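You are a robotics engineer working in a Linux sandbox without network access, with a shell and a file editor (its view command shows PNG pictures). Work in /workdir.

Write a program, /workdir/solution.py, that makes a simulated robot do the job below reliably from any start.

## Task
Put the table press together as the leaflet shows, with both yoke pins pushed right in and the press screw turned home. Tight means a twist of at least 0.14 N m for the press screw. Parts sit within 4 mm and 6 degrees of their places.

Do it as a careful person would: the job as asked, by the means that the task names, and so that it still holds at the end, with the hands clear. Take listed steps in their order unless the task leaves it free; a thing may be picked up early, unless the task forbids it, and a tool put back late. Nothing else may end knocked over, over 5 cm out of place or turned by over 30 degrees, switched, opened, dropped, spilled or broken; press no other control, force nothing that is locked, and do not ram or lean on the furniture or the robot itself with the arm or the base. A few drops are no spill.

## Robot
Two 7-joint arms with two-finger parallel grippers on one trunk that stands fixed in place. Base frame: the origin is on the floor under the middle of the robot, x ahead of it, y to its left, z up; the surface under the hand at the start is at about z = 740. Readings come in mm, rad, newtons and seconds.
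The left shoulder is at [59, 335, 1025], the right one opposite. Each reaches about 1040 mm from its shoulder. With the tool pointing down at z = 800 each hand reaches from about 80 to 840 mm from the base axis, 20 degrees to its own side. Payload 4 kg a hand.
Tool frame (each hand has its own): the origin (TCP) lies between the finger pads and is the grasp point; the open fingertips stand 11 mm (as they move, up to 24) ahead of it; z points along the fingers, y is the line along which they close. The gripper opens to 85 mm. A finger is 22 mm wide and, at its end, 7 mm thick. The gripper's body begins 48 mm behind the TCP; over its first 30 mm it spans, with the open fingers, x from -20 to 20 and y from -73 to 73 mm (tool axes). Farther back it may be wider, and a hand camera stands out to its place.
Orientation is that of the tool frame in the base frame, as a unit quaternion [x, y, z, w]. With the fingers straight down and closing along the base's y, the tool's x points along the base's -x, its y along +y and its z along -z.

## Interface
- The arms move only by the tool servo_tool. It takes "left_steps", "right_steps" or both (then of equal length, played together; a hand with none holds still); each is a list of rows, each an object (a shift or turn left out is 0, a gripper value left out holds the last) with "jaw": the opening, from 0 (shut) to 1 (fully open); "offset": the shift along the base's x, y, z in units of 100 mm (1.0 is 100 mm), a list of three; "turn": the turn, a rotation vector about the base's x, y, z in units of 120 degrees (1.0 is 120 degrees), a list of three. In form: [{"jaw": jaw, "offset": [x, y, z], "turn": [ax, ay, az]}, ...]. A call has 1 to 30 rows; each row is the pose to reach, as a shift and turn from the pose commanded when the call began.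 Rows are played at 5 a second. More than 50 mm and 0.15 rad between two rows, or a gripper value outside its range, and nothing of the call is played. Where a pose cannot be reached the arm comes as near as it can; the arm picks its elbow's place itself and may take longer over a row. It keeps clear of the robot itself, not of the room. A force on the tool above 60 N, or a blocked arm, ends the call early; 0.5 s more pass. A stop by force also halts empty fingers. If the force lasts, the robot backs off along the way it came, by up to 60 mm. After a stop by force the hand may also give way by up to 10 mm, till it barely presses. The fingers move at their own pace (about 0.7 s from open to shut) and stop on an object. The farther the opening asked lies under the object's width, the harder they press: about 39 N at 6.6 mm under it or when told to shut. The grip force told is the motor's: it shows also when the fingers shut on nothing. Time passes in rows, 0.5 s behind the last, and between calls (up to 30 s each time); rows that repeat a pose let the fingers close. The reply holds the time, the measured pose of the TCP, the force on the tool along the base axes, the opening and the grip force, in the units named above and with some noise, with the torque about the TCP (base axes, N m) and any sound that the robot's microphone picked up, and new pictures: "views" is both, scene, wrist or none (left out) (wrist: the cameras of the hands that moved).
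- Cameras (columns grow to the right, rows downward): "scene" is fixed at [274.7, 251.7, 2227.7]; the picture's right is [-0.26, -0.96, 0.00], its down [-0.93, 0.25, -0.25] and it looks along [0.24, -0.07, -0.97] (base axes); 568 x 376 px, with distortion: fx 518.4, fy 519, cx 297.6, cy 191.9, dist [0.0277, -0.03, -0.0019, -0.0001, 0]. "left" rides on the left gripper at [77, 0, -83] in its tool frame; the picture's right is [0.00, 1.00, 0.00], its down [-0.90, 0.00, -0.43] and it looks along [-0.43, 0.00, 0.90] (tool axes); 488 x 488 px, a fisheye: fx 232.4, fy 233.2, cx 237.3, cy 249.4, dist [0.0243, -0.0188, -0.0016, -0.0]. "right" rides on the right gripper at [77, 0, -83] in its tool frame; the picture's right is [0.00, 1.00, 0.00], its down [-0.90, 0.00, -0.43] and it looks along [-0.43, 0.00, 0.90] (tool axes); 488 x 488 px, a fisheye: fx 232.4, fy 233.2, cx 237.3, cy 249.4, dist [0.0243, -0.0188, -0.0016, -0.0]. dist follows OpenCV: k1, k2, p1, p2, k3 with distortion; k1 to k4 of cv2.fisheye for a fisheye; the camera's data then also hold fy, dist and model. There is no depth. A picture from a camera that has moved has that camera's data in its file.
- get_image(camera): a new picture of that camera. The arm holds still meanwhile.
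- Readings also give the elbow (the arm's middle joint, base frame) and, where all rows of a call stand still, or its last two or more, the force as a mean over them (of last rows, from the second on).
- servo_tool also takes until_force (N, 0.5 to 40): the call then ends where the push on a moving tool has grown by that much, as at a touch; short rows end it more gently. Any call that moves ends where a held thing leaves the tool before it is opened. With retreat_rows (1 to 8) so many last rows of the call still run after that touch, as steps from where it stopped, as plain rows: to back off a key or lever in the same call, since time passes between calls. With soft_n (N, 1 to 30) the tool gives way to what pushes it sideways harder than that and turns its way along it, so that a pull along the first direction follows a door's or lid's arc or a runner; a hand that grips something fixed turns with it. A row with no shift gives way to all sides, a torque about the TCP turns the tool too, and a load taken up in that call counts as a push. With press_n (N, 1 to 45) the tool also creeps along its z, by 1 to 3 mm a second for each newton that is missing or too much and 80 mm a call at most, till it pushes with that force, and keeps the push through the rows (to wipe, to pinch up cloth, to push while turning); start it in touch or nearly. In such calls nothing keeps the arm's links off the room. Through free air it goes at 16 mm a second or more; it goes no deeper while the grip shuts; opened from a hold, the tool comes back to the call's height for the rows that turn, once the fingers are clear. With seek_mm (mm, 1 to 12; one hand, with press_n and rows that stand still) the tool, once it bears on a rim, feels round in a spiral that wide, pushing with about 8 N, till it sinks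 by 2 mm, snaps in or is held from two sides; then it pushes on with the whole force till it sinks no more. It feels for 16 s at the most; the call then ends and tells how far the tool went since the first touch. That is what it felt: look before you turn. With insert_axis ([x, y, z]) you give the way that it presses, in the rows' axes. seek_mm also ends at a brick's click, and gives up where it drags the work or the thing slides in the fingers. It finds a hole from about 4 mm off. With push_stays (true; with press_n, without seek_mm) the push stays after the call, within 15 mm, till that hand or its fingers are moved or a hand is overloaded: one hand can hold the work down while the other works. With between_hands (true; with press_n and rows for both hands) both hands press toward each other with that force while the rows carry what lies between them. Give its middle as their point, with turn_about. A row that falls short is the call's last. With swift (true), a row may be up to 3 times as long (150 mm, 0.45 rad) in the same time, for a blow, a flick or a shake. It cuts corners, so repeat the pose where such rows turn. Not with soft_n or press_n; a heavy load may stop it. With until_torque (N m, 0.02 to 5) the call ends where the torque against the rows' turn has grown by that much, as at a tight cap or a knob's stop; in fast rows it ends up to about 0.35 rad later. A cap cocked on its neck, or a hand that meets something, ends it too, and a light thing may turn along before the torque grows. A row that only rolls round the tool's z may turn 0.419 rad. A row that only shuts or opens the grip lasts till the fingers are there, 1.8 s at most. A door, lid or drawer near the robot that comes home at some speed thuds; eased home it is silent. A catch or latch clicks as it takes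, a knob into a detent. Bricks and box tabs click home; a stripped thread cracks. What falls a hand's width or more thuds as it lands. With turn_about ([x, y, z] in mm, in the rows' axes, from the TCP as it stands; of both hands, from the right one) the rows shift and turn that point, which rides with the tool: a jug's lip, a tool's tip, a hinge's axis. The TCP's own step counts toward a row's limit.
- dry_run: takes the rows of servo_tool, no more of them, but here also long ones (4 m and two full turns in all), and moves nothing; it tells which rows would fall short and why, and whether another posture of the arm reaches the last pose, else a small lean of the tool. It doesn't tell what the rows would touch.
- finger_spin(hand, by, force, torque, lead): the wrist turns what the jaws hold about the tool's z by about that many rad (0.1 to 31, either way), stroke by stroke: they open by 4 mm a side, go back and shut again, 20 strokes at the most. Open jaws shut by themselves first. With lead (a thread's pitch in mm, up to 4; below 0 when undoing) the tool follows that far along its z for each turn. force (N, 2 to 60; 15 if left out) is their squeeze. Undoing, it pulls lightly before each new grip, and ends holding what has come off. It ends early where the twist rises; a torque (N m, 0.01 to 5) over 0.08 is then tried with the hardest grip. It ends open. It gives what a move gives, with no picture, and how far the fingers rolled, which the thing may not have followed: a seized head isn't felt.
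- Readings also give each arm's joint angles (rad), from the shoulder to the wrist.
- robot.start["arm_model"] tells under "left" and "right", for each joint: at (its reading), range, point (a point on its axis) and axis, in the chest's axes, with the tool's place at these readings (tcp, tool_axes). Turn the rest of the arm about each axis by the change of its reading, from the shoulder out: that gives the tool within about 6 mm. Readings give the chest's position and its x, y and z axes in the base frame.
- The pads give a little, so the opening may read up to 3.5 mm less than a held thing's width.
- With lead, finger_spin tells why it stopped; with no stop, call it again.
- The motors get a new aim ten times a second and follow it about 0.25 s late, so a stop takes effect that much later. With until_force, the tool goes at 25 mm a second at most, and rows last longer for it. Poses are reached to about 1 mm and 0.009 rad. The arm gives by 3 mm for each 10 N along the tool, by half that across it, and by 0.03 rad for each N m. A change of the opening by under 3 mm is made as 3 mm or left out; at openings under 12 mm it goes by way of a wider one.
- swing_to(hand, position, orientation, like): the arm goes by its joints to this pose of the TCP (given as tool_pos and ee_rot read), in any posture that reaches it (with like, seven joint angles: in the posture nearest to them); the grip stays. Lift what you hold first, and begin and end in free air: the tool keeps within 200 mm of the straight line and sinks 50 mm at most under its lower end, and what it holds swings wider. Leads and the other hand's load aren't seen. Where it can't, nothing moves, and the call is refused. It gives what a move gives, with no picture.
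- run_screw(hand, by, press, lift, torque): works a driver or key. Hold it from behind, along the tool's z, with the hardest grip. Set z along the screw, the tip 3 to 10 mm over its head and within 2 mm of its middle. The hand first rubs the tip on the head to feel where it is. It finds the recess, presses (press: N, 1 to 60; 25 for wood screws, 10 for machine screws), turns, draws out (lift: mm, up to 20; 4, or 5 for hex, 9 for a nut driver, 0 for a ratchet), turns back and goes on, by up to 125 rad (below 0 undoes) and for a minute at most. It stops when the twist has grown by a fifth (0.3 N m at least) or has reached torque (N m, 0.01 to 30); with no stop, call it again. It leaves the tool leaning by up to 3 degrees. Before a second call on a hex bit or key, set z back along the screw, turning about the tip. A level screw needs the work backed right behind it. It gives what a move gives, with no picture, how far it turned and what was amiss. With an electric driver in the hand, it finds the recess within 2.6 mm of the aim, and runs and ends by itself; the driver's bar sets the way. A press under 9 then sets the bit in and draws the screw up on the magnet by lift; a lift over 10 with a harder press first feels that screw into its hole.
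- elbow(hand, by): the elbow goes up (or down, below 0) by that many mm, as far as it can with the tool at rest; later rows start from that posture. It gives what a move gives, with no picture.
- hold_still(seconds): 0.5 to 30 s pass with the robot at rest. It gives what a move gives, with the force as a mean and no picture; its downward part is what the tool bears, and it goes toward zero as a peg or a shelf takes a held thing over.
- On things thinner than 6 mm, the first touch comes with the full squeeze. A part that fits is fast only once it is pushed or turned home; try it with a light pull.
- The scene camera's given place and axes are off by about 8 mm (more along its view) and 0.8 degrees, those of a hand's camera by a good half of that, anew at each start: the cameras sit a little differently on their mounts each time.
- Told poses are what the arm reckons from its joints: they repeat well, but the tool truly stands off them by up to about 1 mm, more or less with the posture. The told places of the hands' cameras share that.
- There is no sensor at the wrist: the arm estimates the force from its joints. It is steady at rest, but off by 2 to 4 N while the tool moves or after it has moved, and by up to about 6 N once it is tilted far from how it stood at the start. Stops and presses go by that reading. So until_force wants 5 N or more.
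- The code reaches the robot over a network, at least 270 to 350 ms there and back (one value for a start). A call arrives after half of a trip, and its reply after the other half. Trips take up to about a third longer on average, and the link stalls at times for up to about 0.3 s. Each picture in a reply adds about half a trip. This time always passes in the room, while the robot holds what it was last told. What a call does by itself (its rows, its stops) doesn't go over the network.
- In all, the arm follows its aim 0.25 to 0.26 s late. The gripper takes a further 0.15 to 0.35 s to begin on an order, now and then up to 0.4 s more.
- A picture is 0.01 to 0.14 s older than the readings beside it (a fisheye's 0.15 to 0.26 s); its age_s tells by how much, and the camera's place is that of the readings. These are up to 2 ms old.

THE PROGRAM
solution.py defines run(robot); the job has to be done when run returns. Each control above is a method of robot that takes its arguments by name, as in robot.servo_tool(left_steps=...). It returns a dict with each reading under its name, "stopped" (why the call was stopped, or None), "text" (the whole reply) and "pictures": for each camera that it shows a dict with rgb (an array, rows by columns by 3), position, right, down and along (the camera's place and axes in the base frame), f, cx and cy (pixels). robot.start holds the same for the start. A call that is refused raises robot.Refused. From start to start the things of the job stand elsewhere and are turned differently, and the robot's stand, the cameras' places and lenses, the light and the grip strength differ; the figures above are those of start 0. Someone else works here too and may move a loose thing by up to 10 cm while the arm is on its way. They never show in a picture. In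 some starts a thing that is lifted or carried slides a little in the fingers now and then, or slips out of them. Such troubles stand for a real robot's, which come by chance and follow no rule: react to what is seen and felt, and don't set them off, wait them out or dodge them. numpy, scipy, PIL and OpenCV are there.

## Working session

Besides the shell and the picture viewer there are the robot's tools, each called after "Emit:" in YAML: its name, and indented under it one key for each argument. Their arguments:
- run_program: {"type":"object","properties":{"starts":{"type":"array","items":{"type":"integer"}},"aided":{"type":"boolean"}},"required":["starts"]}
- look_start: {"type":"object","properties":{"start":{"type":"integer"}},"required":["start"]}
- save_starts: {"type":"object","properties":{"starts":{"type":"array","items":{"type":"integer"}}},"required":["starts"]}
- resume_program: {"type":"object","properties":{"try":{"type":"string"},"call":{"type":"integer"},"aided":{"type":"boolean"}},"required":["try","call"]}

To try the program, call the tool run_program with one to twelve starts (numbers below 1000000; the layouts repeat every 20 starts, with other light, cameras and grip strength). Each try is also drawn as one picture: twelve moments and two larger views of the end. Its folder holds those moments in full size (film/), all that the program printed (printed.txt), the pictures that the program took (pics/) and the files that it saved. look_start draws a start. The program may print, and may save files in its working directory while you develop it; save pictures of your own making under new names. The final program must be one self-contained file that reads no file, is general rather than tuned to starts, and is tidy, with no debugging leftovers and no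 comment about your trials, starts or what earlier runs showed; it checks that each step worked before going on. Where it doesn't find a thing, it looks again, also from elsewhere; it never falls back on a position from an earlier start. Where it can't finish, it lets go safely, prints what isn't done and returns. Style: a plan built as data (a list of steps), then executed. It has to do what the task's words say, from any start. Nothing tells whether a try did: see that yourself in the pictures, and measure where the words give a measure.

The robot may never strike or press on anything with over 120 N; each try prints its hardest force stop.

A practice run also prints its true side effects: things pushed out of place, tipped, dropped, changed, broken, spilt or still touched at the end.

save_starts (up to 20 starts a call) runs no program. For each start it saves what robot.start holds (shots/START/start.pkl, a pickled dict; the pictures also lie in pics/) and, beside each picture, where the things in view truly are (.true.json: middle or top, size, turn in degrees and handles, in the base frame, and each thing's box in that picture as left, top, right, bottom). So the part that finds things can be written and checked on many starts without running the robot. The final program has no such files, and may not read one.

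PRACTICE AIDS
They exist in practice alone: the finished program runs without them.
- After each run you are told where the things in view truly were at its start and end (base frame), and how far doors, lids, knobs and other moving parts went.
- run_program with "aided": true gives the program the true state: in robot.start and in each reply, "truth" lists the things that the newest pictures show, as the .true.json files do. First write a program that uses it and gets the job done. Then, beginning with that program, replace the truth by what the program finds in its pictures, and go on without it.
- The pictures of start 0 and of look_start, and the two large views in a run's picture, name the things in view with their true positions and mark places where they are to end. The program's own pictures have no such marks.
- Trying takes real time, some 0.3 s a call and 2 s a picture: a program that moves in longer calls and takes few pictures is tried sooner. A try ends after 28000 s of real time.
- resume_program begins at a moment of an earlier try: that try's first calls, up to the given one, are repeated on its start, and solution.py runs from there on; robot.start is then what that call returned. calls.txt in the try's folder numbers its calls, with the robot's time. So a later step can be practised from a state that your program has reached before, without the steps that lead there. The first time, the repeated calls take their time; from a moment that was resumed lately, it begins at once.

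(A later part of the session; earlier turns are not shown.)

```bash
cd /workdir && cat src/60_parts.py
```

```text
# ---------------------------------------------------------------- the loose parts

@dataclass(eq=False)
class Hold:
    """A way to grip a part: the tool's pose in the part's frame."""
    tool: np.ndarray
    width: float
    cost: float
    play: float = 7.0           # room on each side between the open fingers and the part

    @property
    def opening(self):
        return self.width + 2 * self.play


def holds(site, width, tilts, reaches, cost=0.0, play=7.0):
    """Holds at a site whose z is the way in and whose y is the closing line; the fingertips reach so far past it."""
    return [Hold(site @ turn(Y, tilt) @ shift(z=reach - fingertip(width)), width,
                 cost + 0.3 * abs(tilt) + 2 * (reaches[0] - reach), play) for tilt in tilts for reach in reaches]


@dataclass(eq=False)
class Kind:
    """All that is known of one kind of part, in its own frame."""
    name: str
    outline: Callable           # its edges as seen from an eye
    tint: Callable              # how much a colour is the part's own
    solids: list
    find: Callable              # the parts that pictures show, as they are laid out, in an area of the table
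    alike: list = field(default_factory=lambda: [HERE])     # the turns that leave it as it was
    holds: list = field(default_factory=list)               # those that are fit for putting it in
    rough_holds: list = field(default_factory=list)         # those that only serve to set it down elsewhere
    rests: list = field(default_factory=list)               # the turns in which it may lie; it is set down in the first
    cue: Callable = None                                    # what gives it away in a picture
    probes: np.ndarray = None                               # points where the cue shows (+1) or does not (-1)
    swivel: float = 2.0                                     # how far it usually turns between the fingers

    def points(self):
        return np.vstack([solid.points() for solid in self.solids])

    def middle(self):
        return (self.points.min(0) + self.points.max(0)) / 2

    def distance(self, a, b):
        """How far the part in one pose stands out of itself in another."""
        return np.min([solid.distance(apply(inverse(a) @ b, self.points)) for solid in self.solids], axis=0).max()


@dataclass(eq=False)
class Part:
    """A part where it was last seen, with the fixture that holds it there."""
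    kind: Kind
    pose: np.ndarray
    fixture: list = field(default_factory=list)

    def solids(self):
        return [solid.moved(self.pose) for solid in self.kind.solids]

    @property
    def points(self):
        return apply(self.pose, self.kind.points)

    @property
    def middle(self):
        return apply(self.pose, self.kind.middle)


def refit(views, kind, guess, spread, hidden_by=(), axes=HERE, **options):
    """Fits a part's pose with the spread given in other axes, which ride with the part."""
    to_part = inverse(guess) @ axes
    screens = [solid.moved(inverse(guess)) for solid in hidden_by]

    def model(eye):
        eye = apply(to_part, eye)
        return moved(inverse(to_part), unhidden(eye, kind.outline(eye), screens))

    fit = fit_outline(views, model, axes, spread, kind.tint, **options)
    return replace(fit, pose=fit.pose @ inverse(to_part))


def lattice(xs, ys, zs, weight=1.0):
    return np.array(list(itertools.product(xs, ys, zs, [weight])), float)


def ring(radius, z, count, weight=1.0):
    return np.array([(*turn(Z, angle)[:2, 0] * radius, z, weight) for angle in np.arange(count) * 360 / count])


def spins(step):
    return [turn(Z, angle) for angle in range(0, 360, step)]


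def on_table(p):
    """The upright pose on the table under this one."""
    return flat(p[0, 3], p[1, 3], TABLE, heading(p[:3, 0]))


# ---- staves: the frame lies on the top, x along the width

STAVE_WIDTH, STAVE_THICK, STAVE_LENGTH = 26.0, 11.0, 100.0
RACK_PITCH, RACK_HEIGHT, RACK_STAVE_TOP = 42.0, 24.0, TABLE + 106.0
RACK_PLACES = [shift(y=RACK_PITCH * (k - 2.5)) for k in range(6)]


def stave_outline(eye):
    corner = np.array([STAVE_WIDTH / 2, STAVE_THICK / 2, 0])
    return box_outline(eye, -corner - STAVE_LENGTH * Z, corner, (3, 1, 6), rounding=2.0)


def find_staves(views, area):
    """The staves that stand in racks, as long as there are three or more in each."""
    grid = level_grid(*area, RACK_STAVE_TOP, 2.5)
    oak = evidence(views, oakness, grid, (-4, -25, -50))

    def layers():
        for yaw in range(0, 180, 3):
            across, along = np.abs(stencil_axes(135, 2.5, yaw))
            stave = (np.abs(wrap(along - RACK_PITCH / 2, RACK_PITCH)) < 5.5) & (across < 13) & (along < 120)
            yield yaw, filtered(oak, contrast_stencil(stave, (along < 130) & (across < 26) & ~stave))

    def in_rack(top):
        return box(on_table(top), 25, 26, 0, RACK_HEIGHT)

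    def outline_above_rack(eye, places):
        edges = np.vstack([moved(place, stave_outline(eye - place[:3, 3])) for place in places])
        return edges[edges[:, 2] > -72]

    def stands_at(top):
        return evidence(views, oakness, apply(top, level_grid((-9, 10), (-3, 4), 0, 3.0)), (-4, -25, -50)).mean() > 0.5

    found = []
    for _, point, yaw in peaks(layers(), grid, 3, 150):
        places = [place for place in RACK_PLACES if stands_at(flat(*point, yaw) @ place)]
        if len(places) >= 3:
            rack = fit_outline(views, lambda eye: outline_above_rack(eye, places), flat(*point, yaw), (4, 4, 0, 0, 0, 3), oakness)
            tops = [rack.pose @ place for place in places]
            fits = [fit_outline(views, lambda eye: outline_above_rack(eye, [HERE]), top, (2, 2, 0, 0, 0, 1), oakness)
                    for top in tops]
            trace("     rack", round(rack.share, 2), *[f"{f.share:.2f}" for f in fits], rack.pose[:2, 3].round())  # DEV
            if rack.share > 0.25:
                found += [(rack.count, Part(STAVE, fit.pose, [in_rack(fit.pose)])) for fit in fits if fit.share > 0.2]
    return [part for _, part in sorted(found, key=lambda pair: -pair[0])]


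def stave_side_holds():
    """By the faces or by the narrow sides, at a slant, for a stave that has fallen over."""
    tilts = [sign * tilt for tilt in (35, 45, 55, 65, 80, 95, 110) for sign in (1, -1)]
    return [hold for (spin, width), depth, play in
            itertools.product(((HERE, STAVE_THICK), (turn(Z, 90), STAVE_WIDTH)), (15, 32, 50), (8, 4.5))
            for hold in holds(shift(z=-depth) @ spin @ FINGERS_DOWN, width, tilts, (11, 6, 3, 1, -1, -3, -5),
                              0.3 * depth + 5 * (8 - play), play)]


STAVE_FLIPS = [spin @ shift(z=-STAVE_LENGTH / 2) @ flip @ shift(z=STAVE_LENGTH / 2)
               for flip in (HERE, turn(X, 180)) for spin in spins(180)]
STAVE = Kind("stave", stave_outline, oakness, [box(HERE, STAVE_WIDTH / 2, STAVE_THICK / 2, -STAVE_LENGTH, 0)],
             find_staves, STAVE_FLIPS,
             holds(shift(z=-12) @ FINGERS_DOWN, STAVE_THICK, range(-20, 31, 10), (14,)) +
             holds(shift(z=-12) @ turn(Z, 90) @ FINGERS_DOWN, STAVE_WIDTH, range(-20, 31, 10), (14,), 200),
             stave_side_holds(), [HERE, turn(X, 90), turn(Y, 90)], oakness, lattice((-9, 9), (-3, 3), range(-95, 0, 15)))


# ---- the hoop: the frame lies on its top

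HOOP_INNER, HOOP_OUTER, HOOP_HEIGHT = 59.0, 78.0, 19.0
HOOP_MIDDLE = (HOOP_INNER + HOOP_OUTER) / 2


def hoop_outline(eye):
    return np.vstack([round_edge(HOOP_INNER, 0, np.arange(0, 360, 4), inward=1.0),
                      cylinder_outline(eye, HOOP_OUTER, -HOOP_HEIGHT, 0, spacing=6.0)])


def find_hoop(views, area):
    """The hoop, by the step from its shaded inside to its rim all round."""
    grid = level_grid(*area, TABLE + HOOP_HEIGHT, 2.5)
    light, grey = evidence(views, lightness, grid), evidence(views, greyness, grid)
    along, across = stencil_axes(80, 2.5, 0)
    radius, sector = np.hypot(along, across), np.degrees(np.arctan2(across, along)) // 45 % 8
    rim, shade = (radius > 61) & (radius < 72), (radius > 49) & (radius < 57)
    steps = np.sort([filtered(light, contrast_stencil(rim & (sector == k), shade & (sector == k))) for k in range(8)], 0)
    score, point, _ = peaks([(0, steps[1:4].mean(0) * filtered(grey, rim / rim.sum()) ** 2)], grid)[0]
    fit = fit_outline(views, hoop_outline, pose(point), (4, 4, 0, 0, 0, 0))
    return [Part(HOOP, fit.pose)] if score > 0.1 and fit.share > 0.5 else []


HOOP = Kind("hoop", hoop_outline, None,
            [box(spin @ shift(y=HOOP_MIDDLE), 17, 9.5, -HOOP_HEIGHT, 0) for spin in spins(30)], find_hoop, spins(30),
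            holds(shift(0, HOOP_MIDDLE, -8) @ FINGERS_DOWN, HOOP_OUTER - HOOP_INNER, (0, -10, 10, -20, 20), (1, -1), play=8.5) +
            holds(shift(0, -HOOP_MIDDLE, -8) @ FINGERS_DOWN, HOOP_OUTER - HOOP_INNER, (0, -10, 10, -20, 20), (1, -1), play=8.5),
            rests=[HERE], cue=edginess,
            probes=np.vstack([ring(HOOP_INNER, 0, 18), ring(HOOP_OUTER, 0, 18), ring(HOOP_MIDDLE, 0, 18, -1.5)]))


# ---- the pressing plate: the frame lies on its underside

PLATE_RADIUS, PLATE_THICK, POST_RADIUS, PLATE_HEIGHT = 55.0, 11.0, 11.5, 93.0
PLATE_SOLIDS = [cylinder(HERE, PLATE_RADIUS, 0, PLATE_THICK), cylinder(HERE, POST_RADIUS, 0, PLATE_HEIGHT)]


def plate_outline(eye):
    disc, post = PLATE_SOLIDS
    rim = cylinder_outline(eye, PLATE_RADIUS, 0, PLATE_THICK, spacing=5.0)
    cap = round_edge(POST_RADIUS - 0.5, PLATE_HEIGHT, np.arange(0, 360, 10))
    sides = cylinder_outline(eye, POST_RADIUS, 45, PLATE_HEIGHT, (False, False), 5.0)
    return np.vstack([unhidden(eye, rim, [post]), unhidden(eye, np.vstack([cap, sides]), [disc])])


def find_plate(views, area):
    grid = level_grid(*area, TABLE + PLATE_THICK, 2.5)
    radius = np.hypot(*stencil_axes(75, 2.5, 0))
    disc = contrast_stencil((radius > 25) & (radius < 53), (radius > 60) & (radius < 75))
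    score, point, _ = best_match(evidence(views, oakness, grid), grid, [(0, disc)])
    fit = fit_outline(views, plate_outline, pose(point - PLATE_THICK * Z), (4, 4, 0, 0, 0, 0))
    return [Part(PLATE, fit.pose)] if score > 0.2 and fit.share > 0.4 else []


PLATE_POST = shift(z=PLATE_HEIGHT - 12) @ FINGERS_DOWN
PLATE = Kind("pressing plate", plate_outline, None, PLATE_SOLIDS, find_plate, spins(15),
             holds(PLATE_POST, 2 * POST_RADIUS, range(-20, 41, 10), (14,), play=9),
             holds(PLATE_POST @ shift(z=12), 2 * POST_RADIUS, range(40, 71, 6), (14, 10, 6, 3), play=9),
             rests=[HERE, turn(X, 118)], cue=oakness,
             probes=np.vstack([ring(52, 5, 16), ring(60, 5, 16, -1), lattice((-6, 6), (-6, 6), (55, 78)),
                               lattice((0,), (0,), (93,), -2)]))


# ---- the yoke: the frame lies on its nut, y along the bar

BAR_HALF, BAR_SIDE, NUT_RADIUS, NUT_BORE = 126.0, 22.0, 17.0, 6.8
LEG_HALF, YOKE_HEIGHT, YOKE_STAND_TOP = (6.0, 10.0), 177.0, TABLE + 182.5


def yoke_outline(eye):
    half = BAR_SIDE / 2
    bar = box_outline(eye, (-half, -BAR_HALF, -BAR_SIDE), (half, BAR_HALF, 0), (1.5, 6, 3))
    rim = round_edge(NUT_RADIUS, 0, np.arange(0, 360, 6), inward=1.0)
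    edges = [bar[np.abs(bar[:, 1]) > NUT_RADIUS + 4], rim[np.abs(rim[:, 0]) < half - 2]]
    for side in (1, -1):
        middle = side * SOCKET_Y * Y
        leg = box_outline(eye, middle - (*LEG_HALF, YOKE_HEIGHT), middle + (*LEG_HALF, -BAR_SIDE), (1, 1.5, 6))
        leg = leg[(leg[:, 2] > 35 - YOKE_HEIGHT) & (leg[:, 2] < -BAR_SIDE - 1)]
        edges.append(unhidden(eye, leg, [box(HERE, half + 1, BAR_HALF + 1, -BAR_SIDE, 1)]))
    return np.vstack(edges)


def find_yoke(views, area):
    grid = level_grid(*area, YOKE_STAND_TOP, 2.5)
    stencils = []
    for yaw in range(0, 180, 2):
        across, along = np.abs(stencil_axes(150, 2.5, yaw))
        bar = (across < 11) & (along > NUT_RADIUS) & (along < BAR_HALF)
        stencils.append((yaw, contrast_stencil(bar, (across < 24) & (along < BAR_HALF + 20) & ~bar)))
    score, point, yaw = best_match(evidence(views, greenness, grid, (-2, -18)), grid, stencils)
    fit = fit_outline(views, yoke_outline, flat(*point, yaw), (4, 4, 1, 0.3, 1, 2), greenness)
    return [Part(YOKE, fit.pose, [box(on_table(fit.pose), 30, 142, 0, 30)])] if score > 0.15 and fit.share > 0.4 else []


YOKE = Kind("yoke", yoke_outline, greenness,
            [box(HERE, BAR_SIDE / 2, BAR_HALF, -BAR_SIDE, 0)] +
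            [box(shift(y=side * SOCKET_Y), *LEG_HALF, -YOKE_HEIGHT, 0) for side in (1, -1)], find_yoke, spins(180),
            holds(shift(z=-11) @ turn(Z, 90) @ FINGERS_DOWN, BAR_SIDE, range(-10, 46, 5), (13,), play=13),
            rests=[turn(Y, 90), turn(Y, -90)], cue=greenness,
            probes=np.vstack([lattice((-6, 6), (-115, -75, -35, 35, 75, 115), (-17, -5)),
                              lattice((0,), (-121, -111, 111, 121), range(-170, -30, 27))]))


# ---- the pins: the frame lies where handle and shaft meet, z toward the tip

HANDLE_RADIUS, HANDLE_LENGTH, PIN_RADIUS, PIN_LENGTH = 8.0, 40.0, 4.0, 32.0
TRAY_HEIGHT, PIN_IN_TRAY = 12.0, TABLE + 18.0
PIN_HANDLE = cylinder(HERE, HANDLE_RADIUS, -HANDLE_LENGTH, 0)


def pin_outline(eye):
    handle = cylinder_outline(eye, HANDLE_RADIUS, -HANDLE_LENGTH, 0, spacing=2.0)
    shaft = cylinder_outline(eye, PIN_RADIUS, 0, PIN_LENGTH, (False, True), spacing=2.0)
    return np.vstack([handle[(handle[:, 2] < -0.1) | (eye[2] < 0)], unhidden(eye, shaft, [PIN_HANDLE])])


def find_pins(views, area):
    """The pins in their tray, by their black handles and the shafts that stand out from what is beside them."""
    grid = level_grid(*area, PIN_IN_TRAY + 2, 2.0)
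    black, light, wood = (evidence(views, tint, grid) for tint in (blackness, lightness, woodiness))

    def layers():
        for yaw in range(0, 360, 6):
            along, across = stencil_axes(52, 2.0, yaw)
            across = np.abs(across)
            handle = (across < 7) & (along > -39) & (along < -1)
            around = (across < 15) & (along > -47) & (along < 8) & ((across > 9) | (along < -41) | (along > 1))
            ahead = (along > 6) & (along < 30)
            shaft = contrast_stencil(ahead & (across < 3), ahead & (across > 7) & (across < 12))
            standing_out = np.abs(filtered(light, shaft)) + np.abs(filtered(wood, shaft))
            yield yaw, filtered(black, contrast_stencil(handle, around)) * (0.4 + 0.6 * ramp(standing_out, 0, 0.6))

    pins = []
    for score, point, yaw in peaks(layers(), grid, 4, 36):
        guess = frame((*point[:2], PIN_IN_TRAY), Z, turn(Z, yaw)[:3, 0])
        fit = fit_outline(views, pin_outline, guess, (0, 3, 3, 5, 0, 0))
        tray = box(flat(*fit.pose[:2, 3], TABLE, heading(fit.pose[:3, 2])) @ shift(x=-4), 45, 22, 0, TRAY_HEIGHT)
        trace("     pin", round(score, 2), round(fit.share, 2), fit.pose[:2, 3].round(), round(heading(fit.pose[:3, 2])))  # DEV
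        if score > 0.25 and fit.share > 0.4:
            pins.append(Part(PIN, fit.pose, [tray]))
    return pins


PIN_GRIP = frame((0, 0, -22), -Z, -X)


def rough_pin_holds():
    """By the handle at a slant, by the shaft, or from end to end."""
    found = holds(shift(z=40) @ PIN_GRIP, 2 * PIN_RADIUS, range(-24, 25, 12), (6, 3), 60, 5)
    for along in (-12, 0, 14):
        found += holds(shift(z=along) @ PIN_GRIP, 2 * HANDLE_RADIUS, range(-48, 49, 12), (6, 3, 0, -2), abs(along), 4.5)
    for aside, side in itertools.product((0, 7, -7), (Y, -Y)):
        found += holds(frame((0, aside, (PIN_LENGTH - HANDLE_LENGTH) / 2), side, -X), PIN_LENGTH + HANDLE_LENGTH, (0,),
                       (6, 3), 80 + abs(aside), 6)
    return found


PIN = Kind("pin", pin_outline, None, [PIN_HANDLE, cylinder(HERE, PIN_RADIUS, 0, PIN_LENGTH)], find_pins, spins(10),
           holds(PIN_GRIP, 2 * HANDLE_RADIUS, range(-25, 11, 5), (6, 5, 4, 3, 2), play=6), rough_pin_holds(),
           rests=[turn(Y, -90), turn(Y, 90), HERE], cue=blackness,
           probes=np.vstack([lattice((-4, 4), (-4, 4), (-36, -25, -15, -4)), lattice((0,), (0,), (-46, 6, 12), -1),
                             ring(13, -20, 6, -0.7)]))


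# ---- the press screw: the frame lies on its tip, z toward its head and x along its tommy bar

SHAFT_RADIUS, SHAFT_LENGTH, HUB_RADIUS, SCREW_LENGTH = 5.8, 45.5, 13.0, 79.5
TOMMY_RADIUS, TOMMY_HALF, TOMMY_HEIGHT = 5.5, 35.0, 69.0
TOMMY = shift(z=TOMMY_HEIGHT) @ turn(Y, 90)
SCREW_SOLIDS = [cylinder(HERE, SHAFT_RADIUS, 0, SHAFT_LENGTH), cylinder(HERE, HUB_RADIUS, SHAFT_LENGTH, SCREW_LENGTH),
                cylinder(TOMMY, TOMMY_RADIUS, -TOMMY_HALF, TOMMY_HALF)]
BLOCK_HALF, BLOCK_HEIGHT = 35.0, 50.0


def screw_outline(eye):
    _, hub, tommy = SCREW_SOLIDS
    arms = moved(TOMMY, cylinder_outline(apply(inverse(TOMMY), eye), TOMMY_RADIUS, -TOMMY_HALF, TOMMY_HALF, spacing=2.0))
    arms = unhidden(eye, arms, [hub])
    if eye[2] > SCREW_LENGTH + length(eye[:2]):
        return np.vstack([arms, round_edge(HUB_RADIUS - 1.5, SCREW_LENGTH, np.arange(0, 360, 9))])
    shaft = cylinder_outline(eye, SHAFT_RADIUS, 0.8, SHAFT_LENGTH, (True, False), 2.0)
    head = cylinder_outline(eye, HUB_RADIUS, SHAFT_LENGTH, SCREW_LENGTH - 1.2, spacing=2.0)
    return np.vstack([arms, unhidden(eye, shaft, [hub, tommy]), unhidden(eye, head, [tommy])])


def screw_layers(views, grid, yaws, patches):
    """Score maps for a set of patches, each a mask and whether its streaks run along the screw or across it."""
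    edges, grey = evidence(views, grain, grid), evidence(views, greyness, grid)
    for yaw in yaws:
        along, across = stencil_axes(56, 1.5, yaw)
        lengthwise = -(edges * np.exp(-2j * np.radians(yaw))).real
        masks = patches(along, across)
        scores = np.array([filtered(sign * lengthwise, mask / mask.sum()).clip(0) + 0.03 for mask, sign in masks])
        whole = sum(mask for mask, _ in masks)
        yield yaw, scores.prod(0) ** (1 / len(masks)) * ramp(filtered(grey, whole / whole.sum()), 0.15, 0.55)


def find_screw(views, area):
    """The screw, lying or upright, by the streaks of light along its chrome parts."""
    def lying(along, across):
        along = along + SHAFT_LENGTH
        return [((np.abs(across) < 8) & (along > 2) & (along < SHAFT_LENGTH - 3), 1),
                ((np.abs(across) < 15) & (along > SHAFT_LENGTH + 2) & (along < SCREW_LENGTH - 2), 1),
                *[((np.abs(across - side * 25) < 9) & (np.abs(along - TOMMY_HEIGHT) < 8), -1) for side in (1, -1)]]

    def upright(along, across):
        return [*[((np.abs(along - side * 24) < 9) & (np.abs(across) < 7), 1) for side in (1, -1)],
                *[((np.abs(across - side * 11) < 4) & (np.abs(along) < 5), 1) for side in (1, -1)],
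                *[((np.abs(along - side * 35) < 3) & (np.abs(across) < 4), -1) for side in (1, -1)]]

    fits = []
    grid = level_grid(*area, TABLE + HUB_RADIUS, 1.5)
    for score, point, yaw in peaks(screw_layers(views, grid, range(0, 360, 6), lying), grid, 3):
        guess = flat(*point, yaw + 90) @ turn(X, 90) @ shift(z=-SHAFT_LENGTH)
        fits.append((score, fit_outline(views, screw_outline, guess, (3, 0.3, 3, 0.3, 4, 4))))
    grid = level_grid(*area, TABLE + 76, 1.5)
    for score, point, yaw in peaks(screw_layers(views, grid, range(0, 180, 6), upright), grid, 3):
        guess = flat(*point[:2], TABLE + 3, yaw)
        fits.append((score, fit_outline(views, screw_outline, guess, (3, 3, 3, 0, 0, 4))))
    fits.sort(key=lambda found: -found[0] * found[1].share)
    trace("     screw", *[f"{s:.2f}/{f.share:.2f} {f.pose[:3, 3].round()}{'U' if f.pose[2, 2] > .9 else ''}" for s, f in fits[:3]])  # DEV
    return [Part(SCREW, fit.pose) for score, fit in fits if score * fit.share > 0.1]


def screw_holds():
    """By the hub, from above or from the side."""
    found = holds(shift(z=SCREW_LENGTH - 12) @ FINGERS_DOWN, 2 * HUB_RADIUS, range(-40, 41, 10), (14, 8), play=9)
    for camera, roll, height, play in itertools.product((Z, -Z), (0, -20, 20), (49, 46), (9, 5)):
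        found += holds(turn(Z, roll) @ frame(height * Z, camera, -Y), 2 * HUB_RADIUS, range(-30, 31, 10), (9, 6, 3),
                       cost=20 + abs(roll) + 3 * (49 - height) + 5 * (9 - play), play=play)
    return found


def rough_screw_holds():
    """By the shaft from any side, or by an arm of the tommy bar."""
    found = []
    for camera in (1, -1):
        for roll in range(0, 180, 20):
            found += holds(turn(Z, roll) @ frame(30 * Z, camera * Z, -Y), 2 * SHAFT_RADIUS, (-15, 0, 15), (10, 6, 3), 60, 6)
        for arm, pitch in itertools.product((28, -28), range(-90, 91, 45)):
            found += holds(shift(arm, 0, TOMMY_HEIGHT) @ turn(X, pitch) @ frame((0, 0, 0), camera * X, -Z), 2 * TOMMY_RADIUS,
                           (-20, 0, 20), (10, 6), 80)
    return found


SCREW = Kind("press screw", screw_outline, None, SCREW_SOLIDS, find_screw, spins(180), screw_holds(), rough_screw_holds(),
             rests=[turn(X, 90), turn(X, -90), turn(Y, 90), HERE], cue=glint, swivel=0.25,
             probes=np.vstack([lattice((0,), (0,), range(3, 45, 8)), lattice((-7, 7), (-7, 7), (50, 62, 75)),
                               lattice((-32, -25, -18, 18, 25, 32), (0,), (TOMMY_HEIGHT,)),
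                               lattice((-24, 24), (0,), (20, 50), -1)]))


def block_outline(eye):
    return rectangle_edges(BLOCK_HALF, BLOCK_HALF, BLOCK_HEIGHT)


def find_block(views, area):
    """The wooden block that the screw may stand in."""
    grid = level_grid(*area, TABLE + BLOCK_HEIGHT, 2.5)
    wood = evidence(views, lambda rgb: woodiness(rgb) * (1 - oakness(rgb)) * (1 - redness(rgb)), grid, (0, -25))

    def layers():
        for yaw in range(0, 90, 5):
            reach = np.abs(stencil_axes(70, 2.5, yaw)).max(0)
            yield yaw, filtered(wood, contrast_stencil((reach > 15) & (reach < 34), (reach > 37) & (reach < 47)))

    fits = [fit_outline(views, block_outline, flat(*point[:2], TABLE, yaw), (4, 4, 0, 0, 0, 4))
            for _, point, yaw in peaks(layers(), grid, 6, 60)]
    trace("     block", *[f"{f.share:.2f} {f.pose[:2, 3].round()}" for f in fits])  # DEV
    return [Part(BLOCK, fit.pose) for fit in sorted(fits, key=lambda found: -found.share) if fit.share > 0.35]


BLOCK = Kind("block", block_outline, None, [box(HERE, BLOCK_HALF, BLOCK_HALF, 0, BLOCK_HEIGHT)], find_block)
```

```bash
cd /workdir && cat src/65_stray.py src/70_bench.py
```

```text
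# ---------------------------------------------------------------- parts that lie anyhow

VOXEL, HIGHEST_STRAY, UNSURE = 3.0, 200.0, 0.3


class Carving:
    """For each voxel over an area of the table, how well all pictures agree that it looks like a kind of part."""

    def __init__(self, views, area, cue, solids, lookalikes):
        layers = [level_grid(*area, z, VOXEL) for z in np.arange(TABLE + 1, TABLE + HIGHEST_STRAY, VOXEL)]
        self.voxels = np.array(layers, np.float32).transpose(2, 1, 0, 3)
        total, count = 0.0, 0
        for view in views:
            planes = np.dstack([cue(view.smooth * view.mount.balance), view.sight(solids, lookalikes)]).astype(np.float32)
            uv = view.project(self.voxels).astype(np.float32).reshape(len(self.voxels), -1, 2)
            value, sight = cv2.remap(planes, uv, None, cv2.INTER_LINEAR).reshape(*self.voxels.shape[:3], 2).T
            seen = np.linalg.norm(self.voxels - view.eye, axis=-1).T < sight + 2
            total, count = total + seen * np.log(value + 0.1), count + seen
        self.values = (np.exp((total + 0.7 * np.log(UNSURE + 0.1)) / (count + 0.7)) - 0.1).T.copy()
        likely = np.flatnonzero(self.values > UNSURE / 2)
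        points = self.voxels.reshape(-1, 3)[likely]
        for solid in solids:
            near = np.flatnonzero(((points > solid.bounds[0]) & (points < solid.bounds[1])).all(1))
            self.values.flat[likely[near[solid.distance(points[near]) < -2]]] = 0

    def covers(self, point):
        return ((self.voxels[0, 0, 0] < point) & (point < self.voxels[-1, -1, -1])).all()

    def at(self, points):
        index = np.rint((points - self.voxels[0, 0, 0]) / VOXEL).astype(int)
        inside = ((index >= 0) & (index < self.values.shape)).all(-1)
        return inside * self.values.take(np.ravel_multi_index(np.moveaxis(index, -1, 0), self.values.shape, "clip"))


def likely_poses(kind, carving, count=8):
    """Poses of a part that suit the carving, by hill climbing from many random ones."""
    random = np.random.default_rng(0)
    probes, weights = kind.probes[:, :3] - kind.middle, kind.probes[:, 3] / kind.probes[:, 3].clip(0).sum()

    def scores(middles, axes):
        return carving.at(middles[..., None, :] + probes @ axes.swapaxes(-1, -2)) @ weights

    def turns(vectors):
        return Rotation.from_rotvec(vectors.reshape(-1, 3), degrees=True).as_matrix().reshape(*vectors.shape, 3)

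    odds, many = (carving.values.ravel().astype(float) - UNSURE).clip(0) ** 4 + 1e-30, 120000
    axes = turns(random.uniform(0, 360, (many, 1)) * Z) @ turns(random.normal(0, 30, (many, 3)) * random.random((many, 1)))
    axes = axes @ random.choice(np.array(kind.rests)[:, :3, :3], many)
    middles = carving.voxels.reshape(-1, 3)[random.choice(len(odds), many, p=odds / odds.sum())]
    middles = middles - (axes @ random.choice(probes[weights > 0], many)[..., None])[..., 0]
    best = np.argsort(-scores(middles, axes))[:600]
    middles, axes, each = middles[best], axes[best], np.arange(len(best))
    for stride in np.geomspace(7, 0.7, 16):
        steps = random.normal(0, stride, (len(each), 14, 6)) * (np.arange(14) > 0)[:, None]
        middles = middles[:, None] + steps[..., :3]
        axes = turns(steps[..., 3:] * 50 / np.abs(probes).max()) @ axes[:, None]
        best = scores(middles, axes).argmax(1)
        middles, axes = middles[each, best], axes[each, best]
    found = []
    for k in np.argsort(-scores(middles, axes)):
        guess = pose(middles[k], axes[k]) @ shift(*-kind.middle)
        if len(found) < count and all(kind.distance(guess, other) > 7 for other in found):
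            found.append(guess)
    return found


def settled(kind, guess):
    """The poses near this one in which a part rests squarely on something level."""
    middle, found = apply(guess, kind.middle), []
    for rest in kind.rests:
        up = max(((guess @ like)[:3, :3] @ rest[2, :3] for like in kind.alike), key=lambda axis: axis[2])
        if angle_between(up, Z) < 60:
            upright = turn(unit(np.cross(up, Z)), angle_between(up, Z))
            found.append(shift(*middle) @ upright @ shift(*-middle) @ guess)
    return found


def find_strays(kind, views, area, solids, lookalikes, guesses):
    """Fits of a part in any pose among the known solids, the surest first. A level pose is the likelier one."""
    carving = Carving(views, area, kind.cue, solids, [solid.grown(3) for solid in lookalikes])

    def fitted(guess, tilt):
        for _ in range(2):
            fit = refit(views, kind, guess, (3, 3, 3, tilt, tilt, 6), solids, pose(apply(guess, kind.middle)),
                        reaches=(5, 3.5, 2.5, 1.5))
            guess = shift(z=max(0.0, TABLE - apply(fit.pose, kind.points)[:, 2].min())) @ fit.pose
        return fit.weight * (1 if tilt else 1.25), replace(fit, pose=guess)

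    fits = sorted((fitted(guess, 5) for guess in [*guesses, *likely_poses(kind, carving)]), key=lambda pair: -pair[0])
    fits += [fitted(guess, 0) for _, fit in fits[:4] for guess in settled(kind, fit.pose)]
    fits = [fit for _, fit in sorted(fits, key=lambda pair: -pair[0]) if carving.covers(apply(fit.pose, kind.middle))]
    trace("     stray", kind.name, *[f"{f.crisp:.2f}/{f.count} {apply(f.pose, kind.middle).round()}" for f in fits[:3]])  # DEV
    return fits


# ---------------------------------------------------------------- the bench

COUNTS = {STAVE: 12, YOKE: 1, HOOP: 1, PLATE: 1, PIN: 2, BLOCK: 1, SCREW: 1}
TABLE_AROUND_BASE = ((-150.0, 400.0), (-570.0, 590.0))
LOW_THINGS = box(flat(600, 100, TABLE), 2000, 2000, 0, PLATE_HEIGHT)
UNSEEN = box(flat(600, 100, TABLE), 2000, 2000, 0, YOKE_STAND_TOP - TABLE)
LEAFLET = [box(shift(500, 300), 190, 330, BELOW_FLOOR, 90), box(shift(500, 300), 100, 330, BELOW_FLOOR, 200)]
TOURS = [[(-40, 230, 90), (220, 170, 90), (220, 440, 90), (-40, 440, 90)],
         [(60, 460, 150), (280, 330, 150), (250, 60, 150), (40, 200, 150), (-80, 100, 30)]]


class Bench:
    """The two hands and what is known of the table."""

    def __init__(self, robot):
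        self.robot = robot
        self.hands = self.left, self.right = Hand(robot, "left"), Hand(robot, "right")
        self.base, self.press = None, []
        self.loose, self.fitted, self.fixtures = [], [], []
        self.filled = set()
        self.leads = []         # places near which a missing part may lie
        self.tried = []         # each hand with the poses in which it has taken or put a part
        self.busy, self.yoke_seen = self.right, False

    def solids(self, without=None):
        """All that is known to stand on the table."""
        parts = [part for part in self.loose + self.fitted if part is not without]
        return self.press + self.fixtures + [solid for part in parts for solid in part.solids + part.fixture]

    def hurdles(self):
        """What the hands keep clear of. Until the tall yoke is found, it may stand anywhere."""
        return self.solids() + ([] if self.yoke_seen else [UNSEEN])

    def sunk(self, part):
        """How deep a part sits in what holds it."""
        tops = [solid.bounds[1, 2] for solid in self.solids(part) + part.fixture if solid.distance(part.points).min() < 0]
        return max(0.0, max(tops, default=TABLE) - part.points[:, 2].min())

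    def travel(self, hand, goal, opening=None):
        """A part is carried low; an empty hand keeps above things that may have been moved."""
        hand.travel(goal, self.hurdles() + [TABLE_TOP if hand.load else LOW_THINGS], opening)

    def park(self, hand):
        if gap(hand.pose, hand.rest)[0] > 10:
            self.travel(hand, hand.rest)

    def use(self, hand):
        """Makes room for this hand."""
        self.park(self.right if hand is self.left else self.left)
        self.busy = hand
        return hand

    def nearer(self, point):
        return min(self.hands, key=lambda hand: length((point - hand.chain.shoulder)[:2]))

    def views(self, hand, stations):
        """Pictures from those of these poses that the hand can take."""
        pictures = []
        for station in stations:
            while clearance(apply(station, hand.points()), self.hurdles()) < TRAVEL_MARGIN:
                station = hand.eased(shift(z=15) @ station)
            if hand.posture(station) is not None:
                self.travel(self.use(hand), station)
                pictures.append(hand.look())
        return pictures

    def of_kind(self, kind):
        return [part for part in self.loose if part.kind is kind]

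    def missing(self, kind):
        return COUNTS[kind] - sum(part.kind is kind for part in self.loose + self.fitted)

    def forget(self, part):
        self.loose.remove(part)
        self.fixtures += part.fixture

    def has_room_for(self, part):
        """Whether a part can be where it seems to be, given all else that is known."""
        others = [other for other in self.loose + self.fitted if {part.kind, other.kind} != {SCREW, BLOCK}]
        solids = self.press + [solid for other in others for solid in other.solids]
        if not part.fixture:
            solids += self.fixtures + [solid for other in others for solid in other.fixture]
        return clearance((part.points + part.middle) / 2, solids) > 0

    def on_table(self, area):
        table = np.array(TABLE_AROUND_BASE) + self.base[:2, 3:]
        return np.clip(area, table[:, :1], table[:, 1:])

    def take_stock(self, views, area, kinds):
        """Notes anew which parts stand in an area of the table as they were laid out."""
        area = self.on_table(area)
        self.loose = [part for part in self.loose if part.kind not in kinds or
                      not ((area[:, 0] < part.middle[:2]) & (part.middle[:2] < area[:, 1])).all()]
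        for kind in kinds:
            if views and self.missing(kind) > 0:
                for part in kind.find(views, area):
                    if self.missing(kind) > 0 and self.has_room_for(part):
                        self.loose.append(part)
                        trace("  found", kind.name, part.pose[:3, 3].round(), part.pose[:3, 2])  # DEV

    def stray_fits(self, kind, views, area, guesses=()):
        lookalikes = [solid for part in self.loose + self.fitted if part.kind.cue is kind.cue for solid in part.solids]
        return find_strays(kind, views, self.on_table(area), self.solids(), lookalikes, guesses) if views else []

    def examine(self, suspect):
        """Notes a part that lies anyhow, if pictures from close by bear it out."""
        size = np.linalg.norm(suspect.points - suspect.middle, axis=1).max()
        TAG[0] = "examine " + suspect.kind.name  # DEV
        views = self.views_of(suspect.middle, 170 + size)
        for fit in self.stray_fits(suspect.kind, views, around(suspect.middle, size + 50), [suspect.pose])[:1]:
            if fit.crisp > 0.38 and fit.count > 55:
                self.loose.append(Part(suspect.kind, fit.pose))
                trace("  stray found", suspect.kind.name, self.loose[-1].middle.round(), fit.pose[:3, 2])  # DEV
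                return True
        return False

    def seek_strays(self, kind, views, area):
        """Examines what may be a missing part in these pictures."""
        examined = []
        for fit in self.stray_fits(kind, views, area) if self.missing(kind) > 0 else []:
            suspect = Part(kind, fit.pose)
            if self.missing(kind) > 0 and fit.crisp > 0.2 and len(examined) < 3 and \
                    all(length(suspect.middle - other.middle) > 45 for other in examined):
                examined.append(suspect)
                self.examine(suspect)

    def views_of(self, point, distance):
        """Pictures of one place from four sides."""
        hand = self.nearer(point)
        ahead = heading(hand.outward(point))
        return self.views(hand, [hand.viewpoint(point, ahead + hand.side * yaw, distance, off_axis=18)
                                 for yaw in (45, 125, 205, 285)])

    def tour(self, hand, stations):
        """Pictures of this hand's side of the table, and the area that they cover."""
        x, y = self.base[:2, 3]
        views = self.views(hand, [hand.viewpoint(np.array([x + dx, y + hand.side * dy, TABLE]), hand.side * yaw, 400,
                                                 off_axis=20) for dx, dy, yaw in stations])
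        return views, (WORK_AREA[0], sorted((y - hand.side * 70, y + hand.side * 900)))

    def look_around(self, point, kinds):
        """Takes stock near one place. The last of these kinds is the one that is wanted."""
        views, area = self.views_of(point, 270), around(point, 170)
        self.take_stock(views, area, kinds)
        self.seek_strays(kinds[-1], views, area)

    def search(self, kind):
        """Follows up the leads to a missing part. If none of its kind is known then, looks over the whole table."""
        while self.leads and self.missing(kind) > 0:
            point = np.array([*self.on_table(around(self.leads[0], 0))[:, 0], TABLE])
            TAG[0] = "lead " + kind.name  # DEV
            self.seek_strays(kind, self.views_of(point, 300), around(point, 200))
            self.leads.pop(0)
        self.leads = []
        for stations, hand in itertools.product(TOURS, self.hands):
            if not self.of_kind(kind):
                TAG[0] = "tour " + kind.name  # DEV
                views, area = self.tour(hand, stations)
                self.take_stock(views, area, [kind])
                self.seek_strays(kind, views, area)
        if not self.of_kind(kind):
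            raise Failed(f"no {kind.name} is to be seen")


def around(point, reach):
    return point[:2, None] + [-reach, reach]


def find_base(bench):
    """Finds the press base, and by it the true places of both hand cameras."""
    for hand in bench.hands:
        hand.swing(hand.rest)
    near = None
    for hand in bench.hands:
        bench.use(hand)
        for x, y in ((480, 150), (650, 150), (480, -100), (480, 400)):
            if near is None:
                views = bench.views(hand, [hand.viewpoint(np.array([x, y, FLOOR_TOP]), 0, 340, off_axis=20)])
                near = spot_base(views) if views else None
        if near is None:
            raise Failed("the press base is nowhere to be seen")
        views, base = [], None
        for yaw, distance, tilt in ((0, 190, 0), (0, 200, 25), (90, 180, 0), (180, 190, 0), (135, 230, 0), (45, 230, 0)):
            station = hand.viewpoint(near, hand.side * yaw, distance, tilt * turn(Z, hand.side * yaw)[:2, 0])
            hand.travel(station, [TABLE_TOP] if views else [UNSEEN])
            views.append(hand.look())
            base = calibrate(views, near) if len(views) >= 4 else None
            if base is not None:
                break
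        if base is None:
            raise Failed(f"the {hand.name} camera does not make out the slots of the base")
        balance_white(views, base)
        hand.base = bench.base = base
        near = base[:3, 3]
    bench.press = [solid.moved(bench.base) for solid in BASE_SOLIDS + LEAFLET]


def survey(bench):
    for hand in (bench.right, bench.left):
        bench.take_stock(*bench.tour(hand, TOURS[0]), list(COUNTS))
        bench.yoke_seen = bool(bench.of_kind(YOKE))
    bench.search(YOKE)
    bench.yoke_seen = True
```

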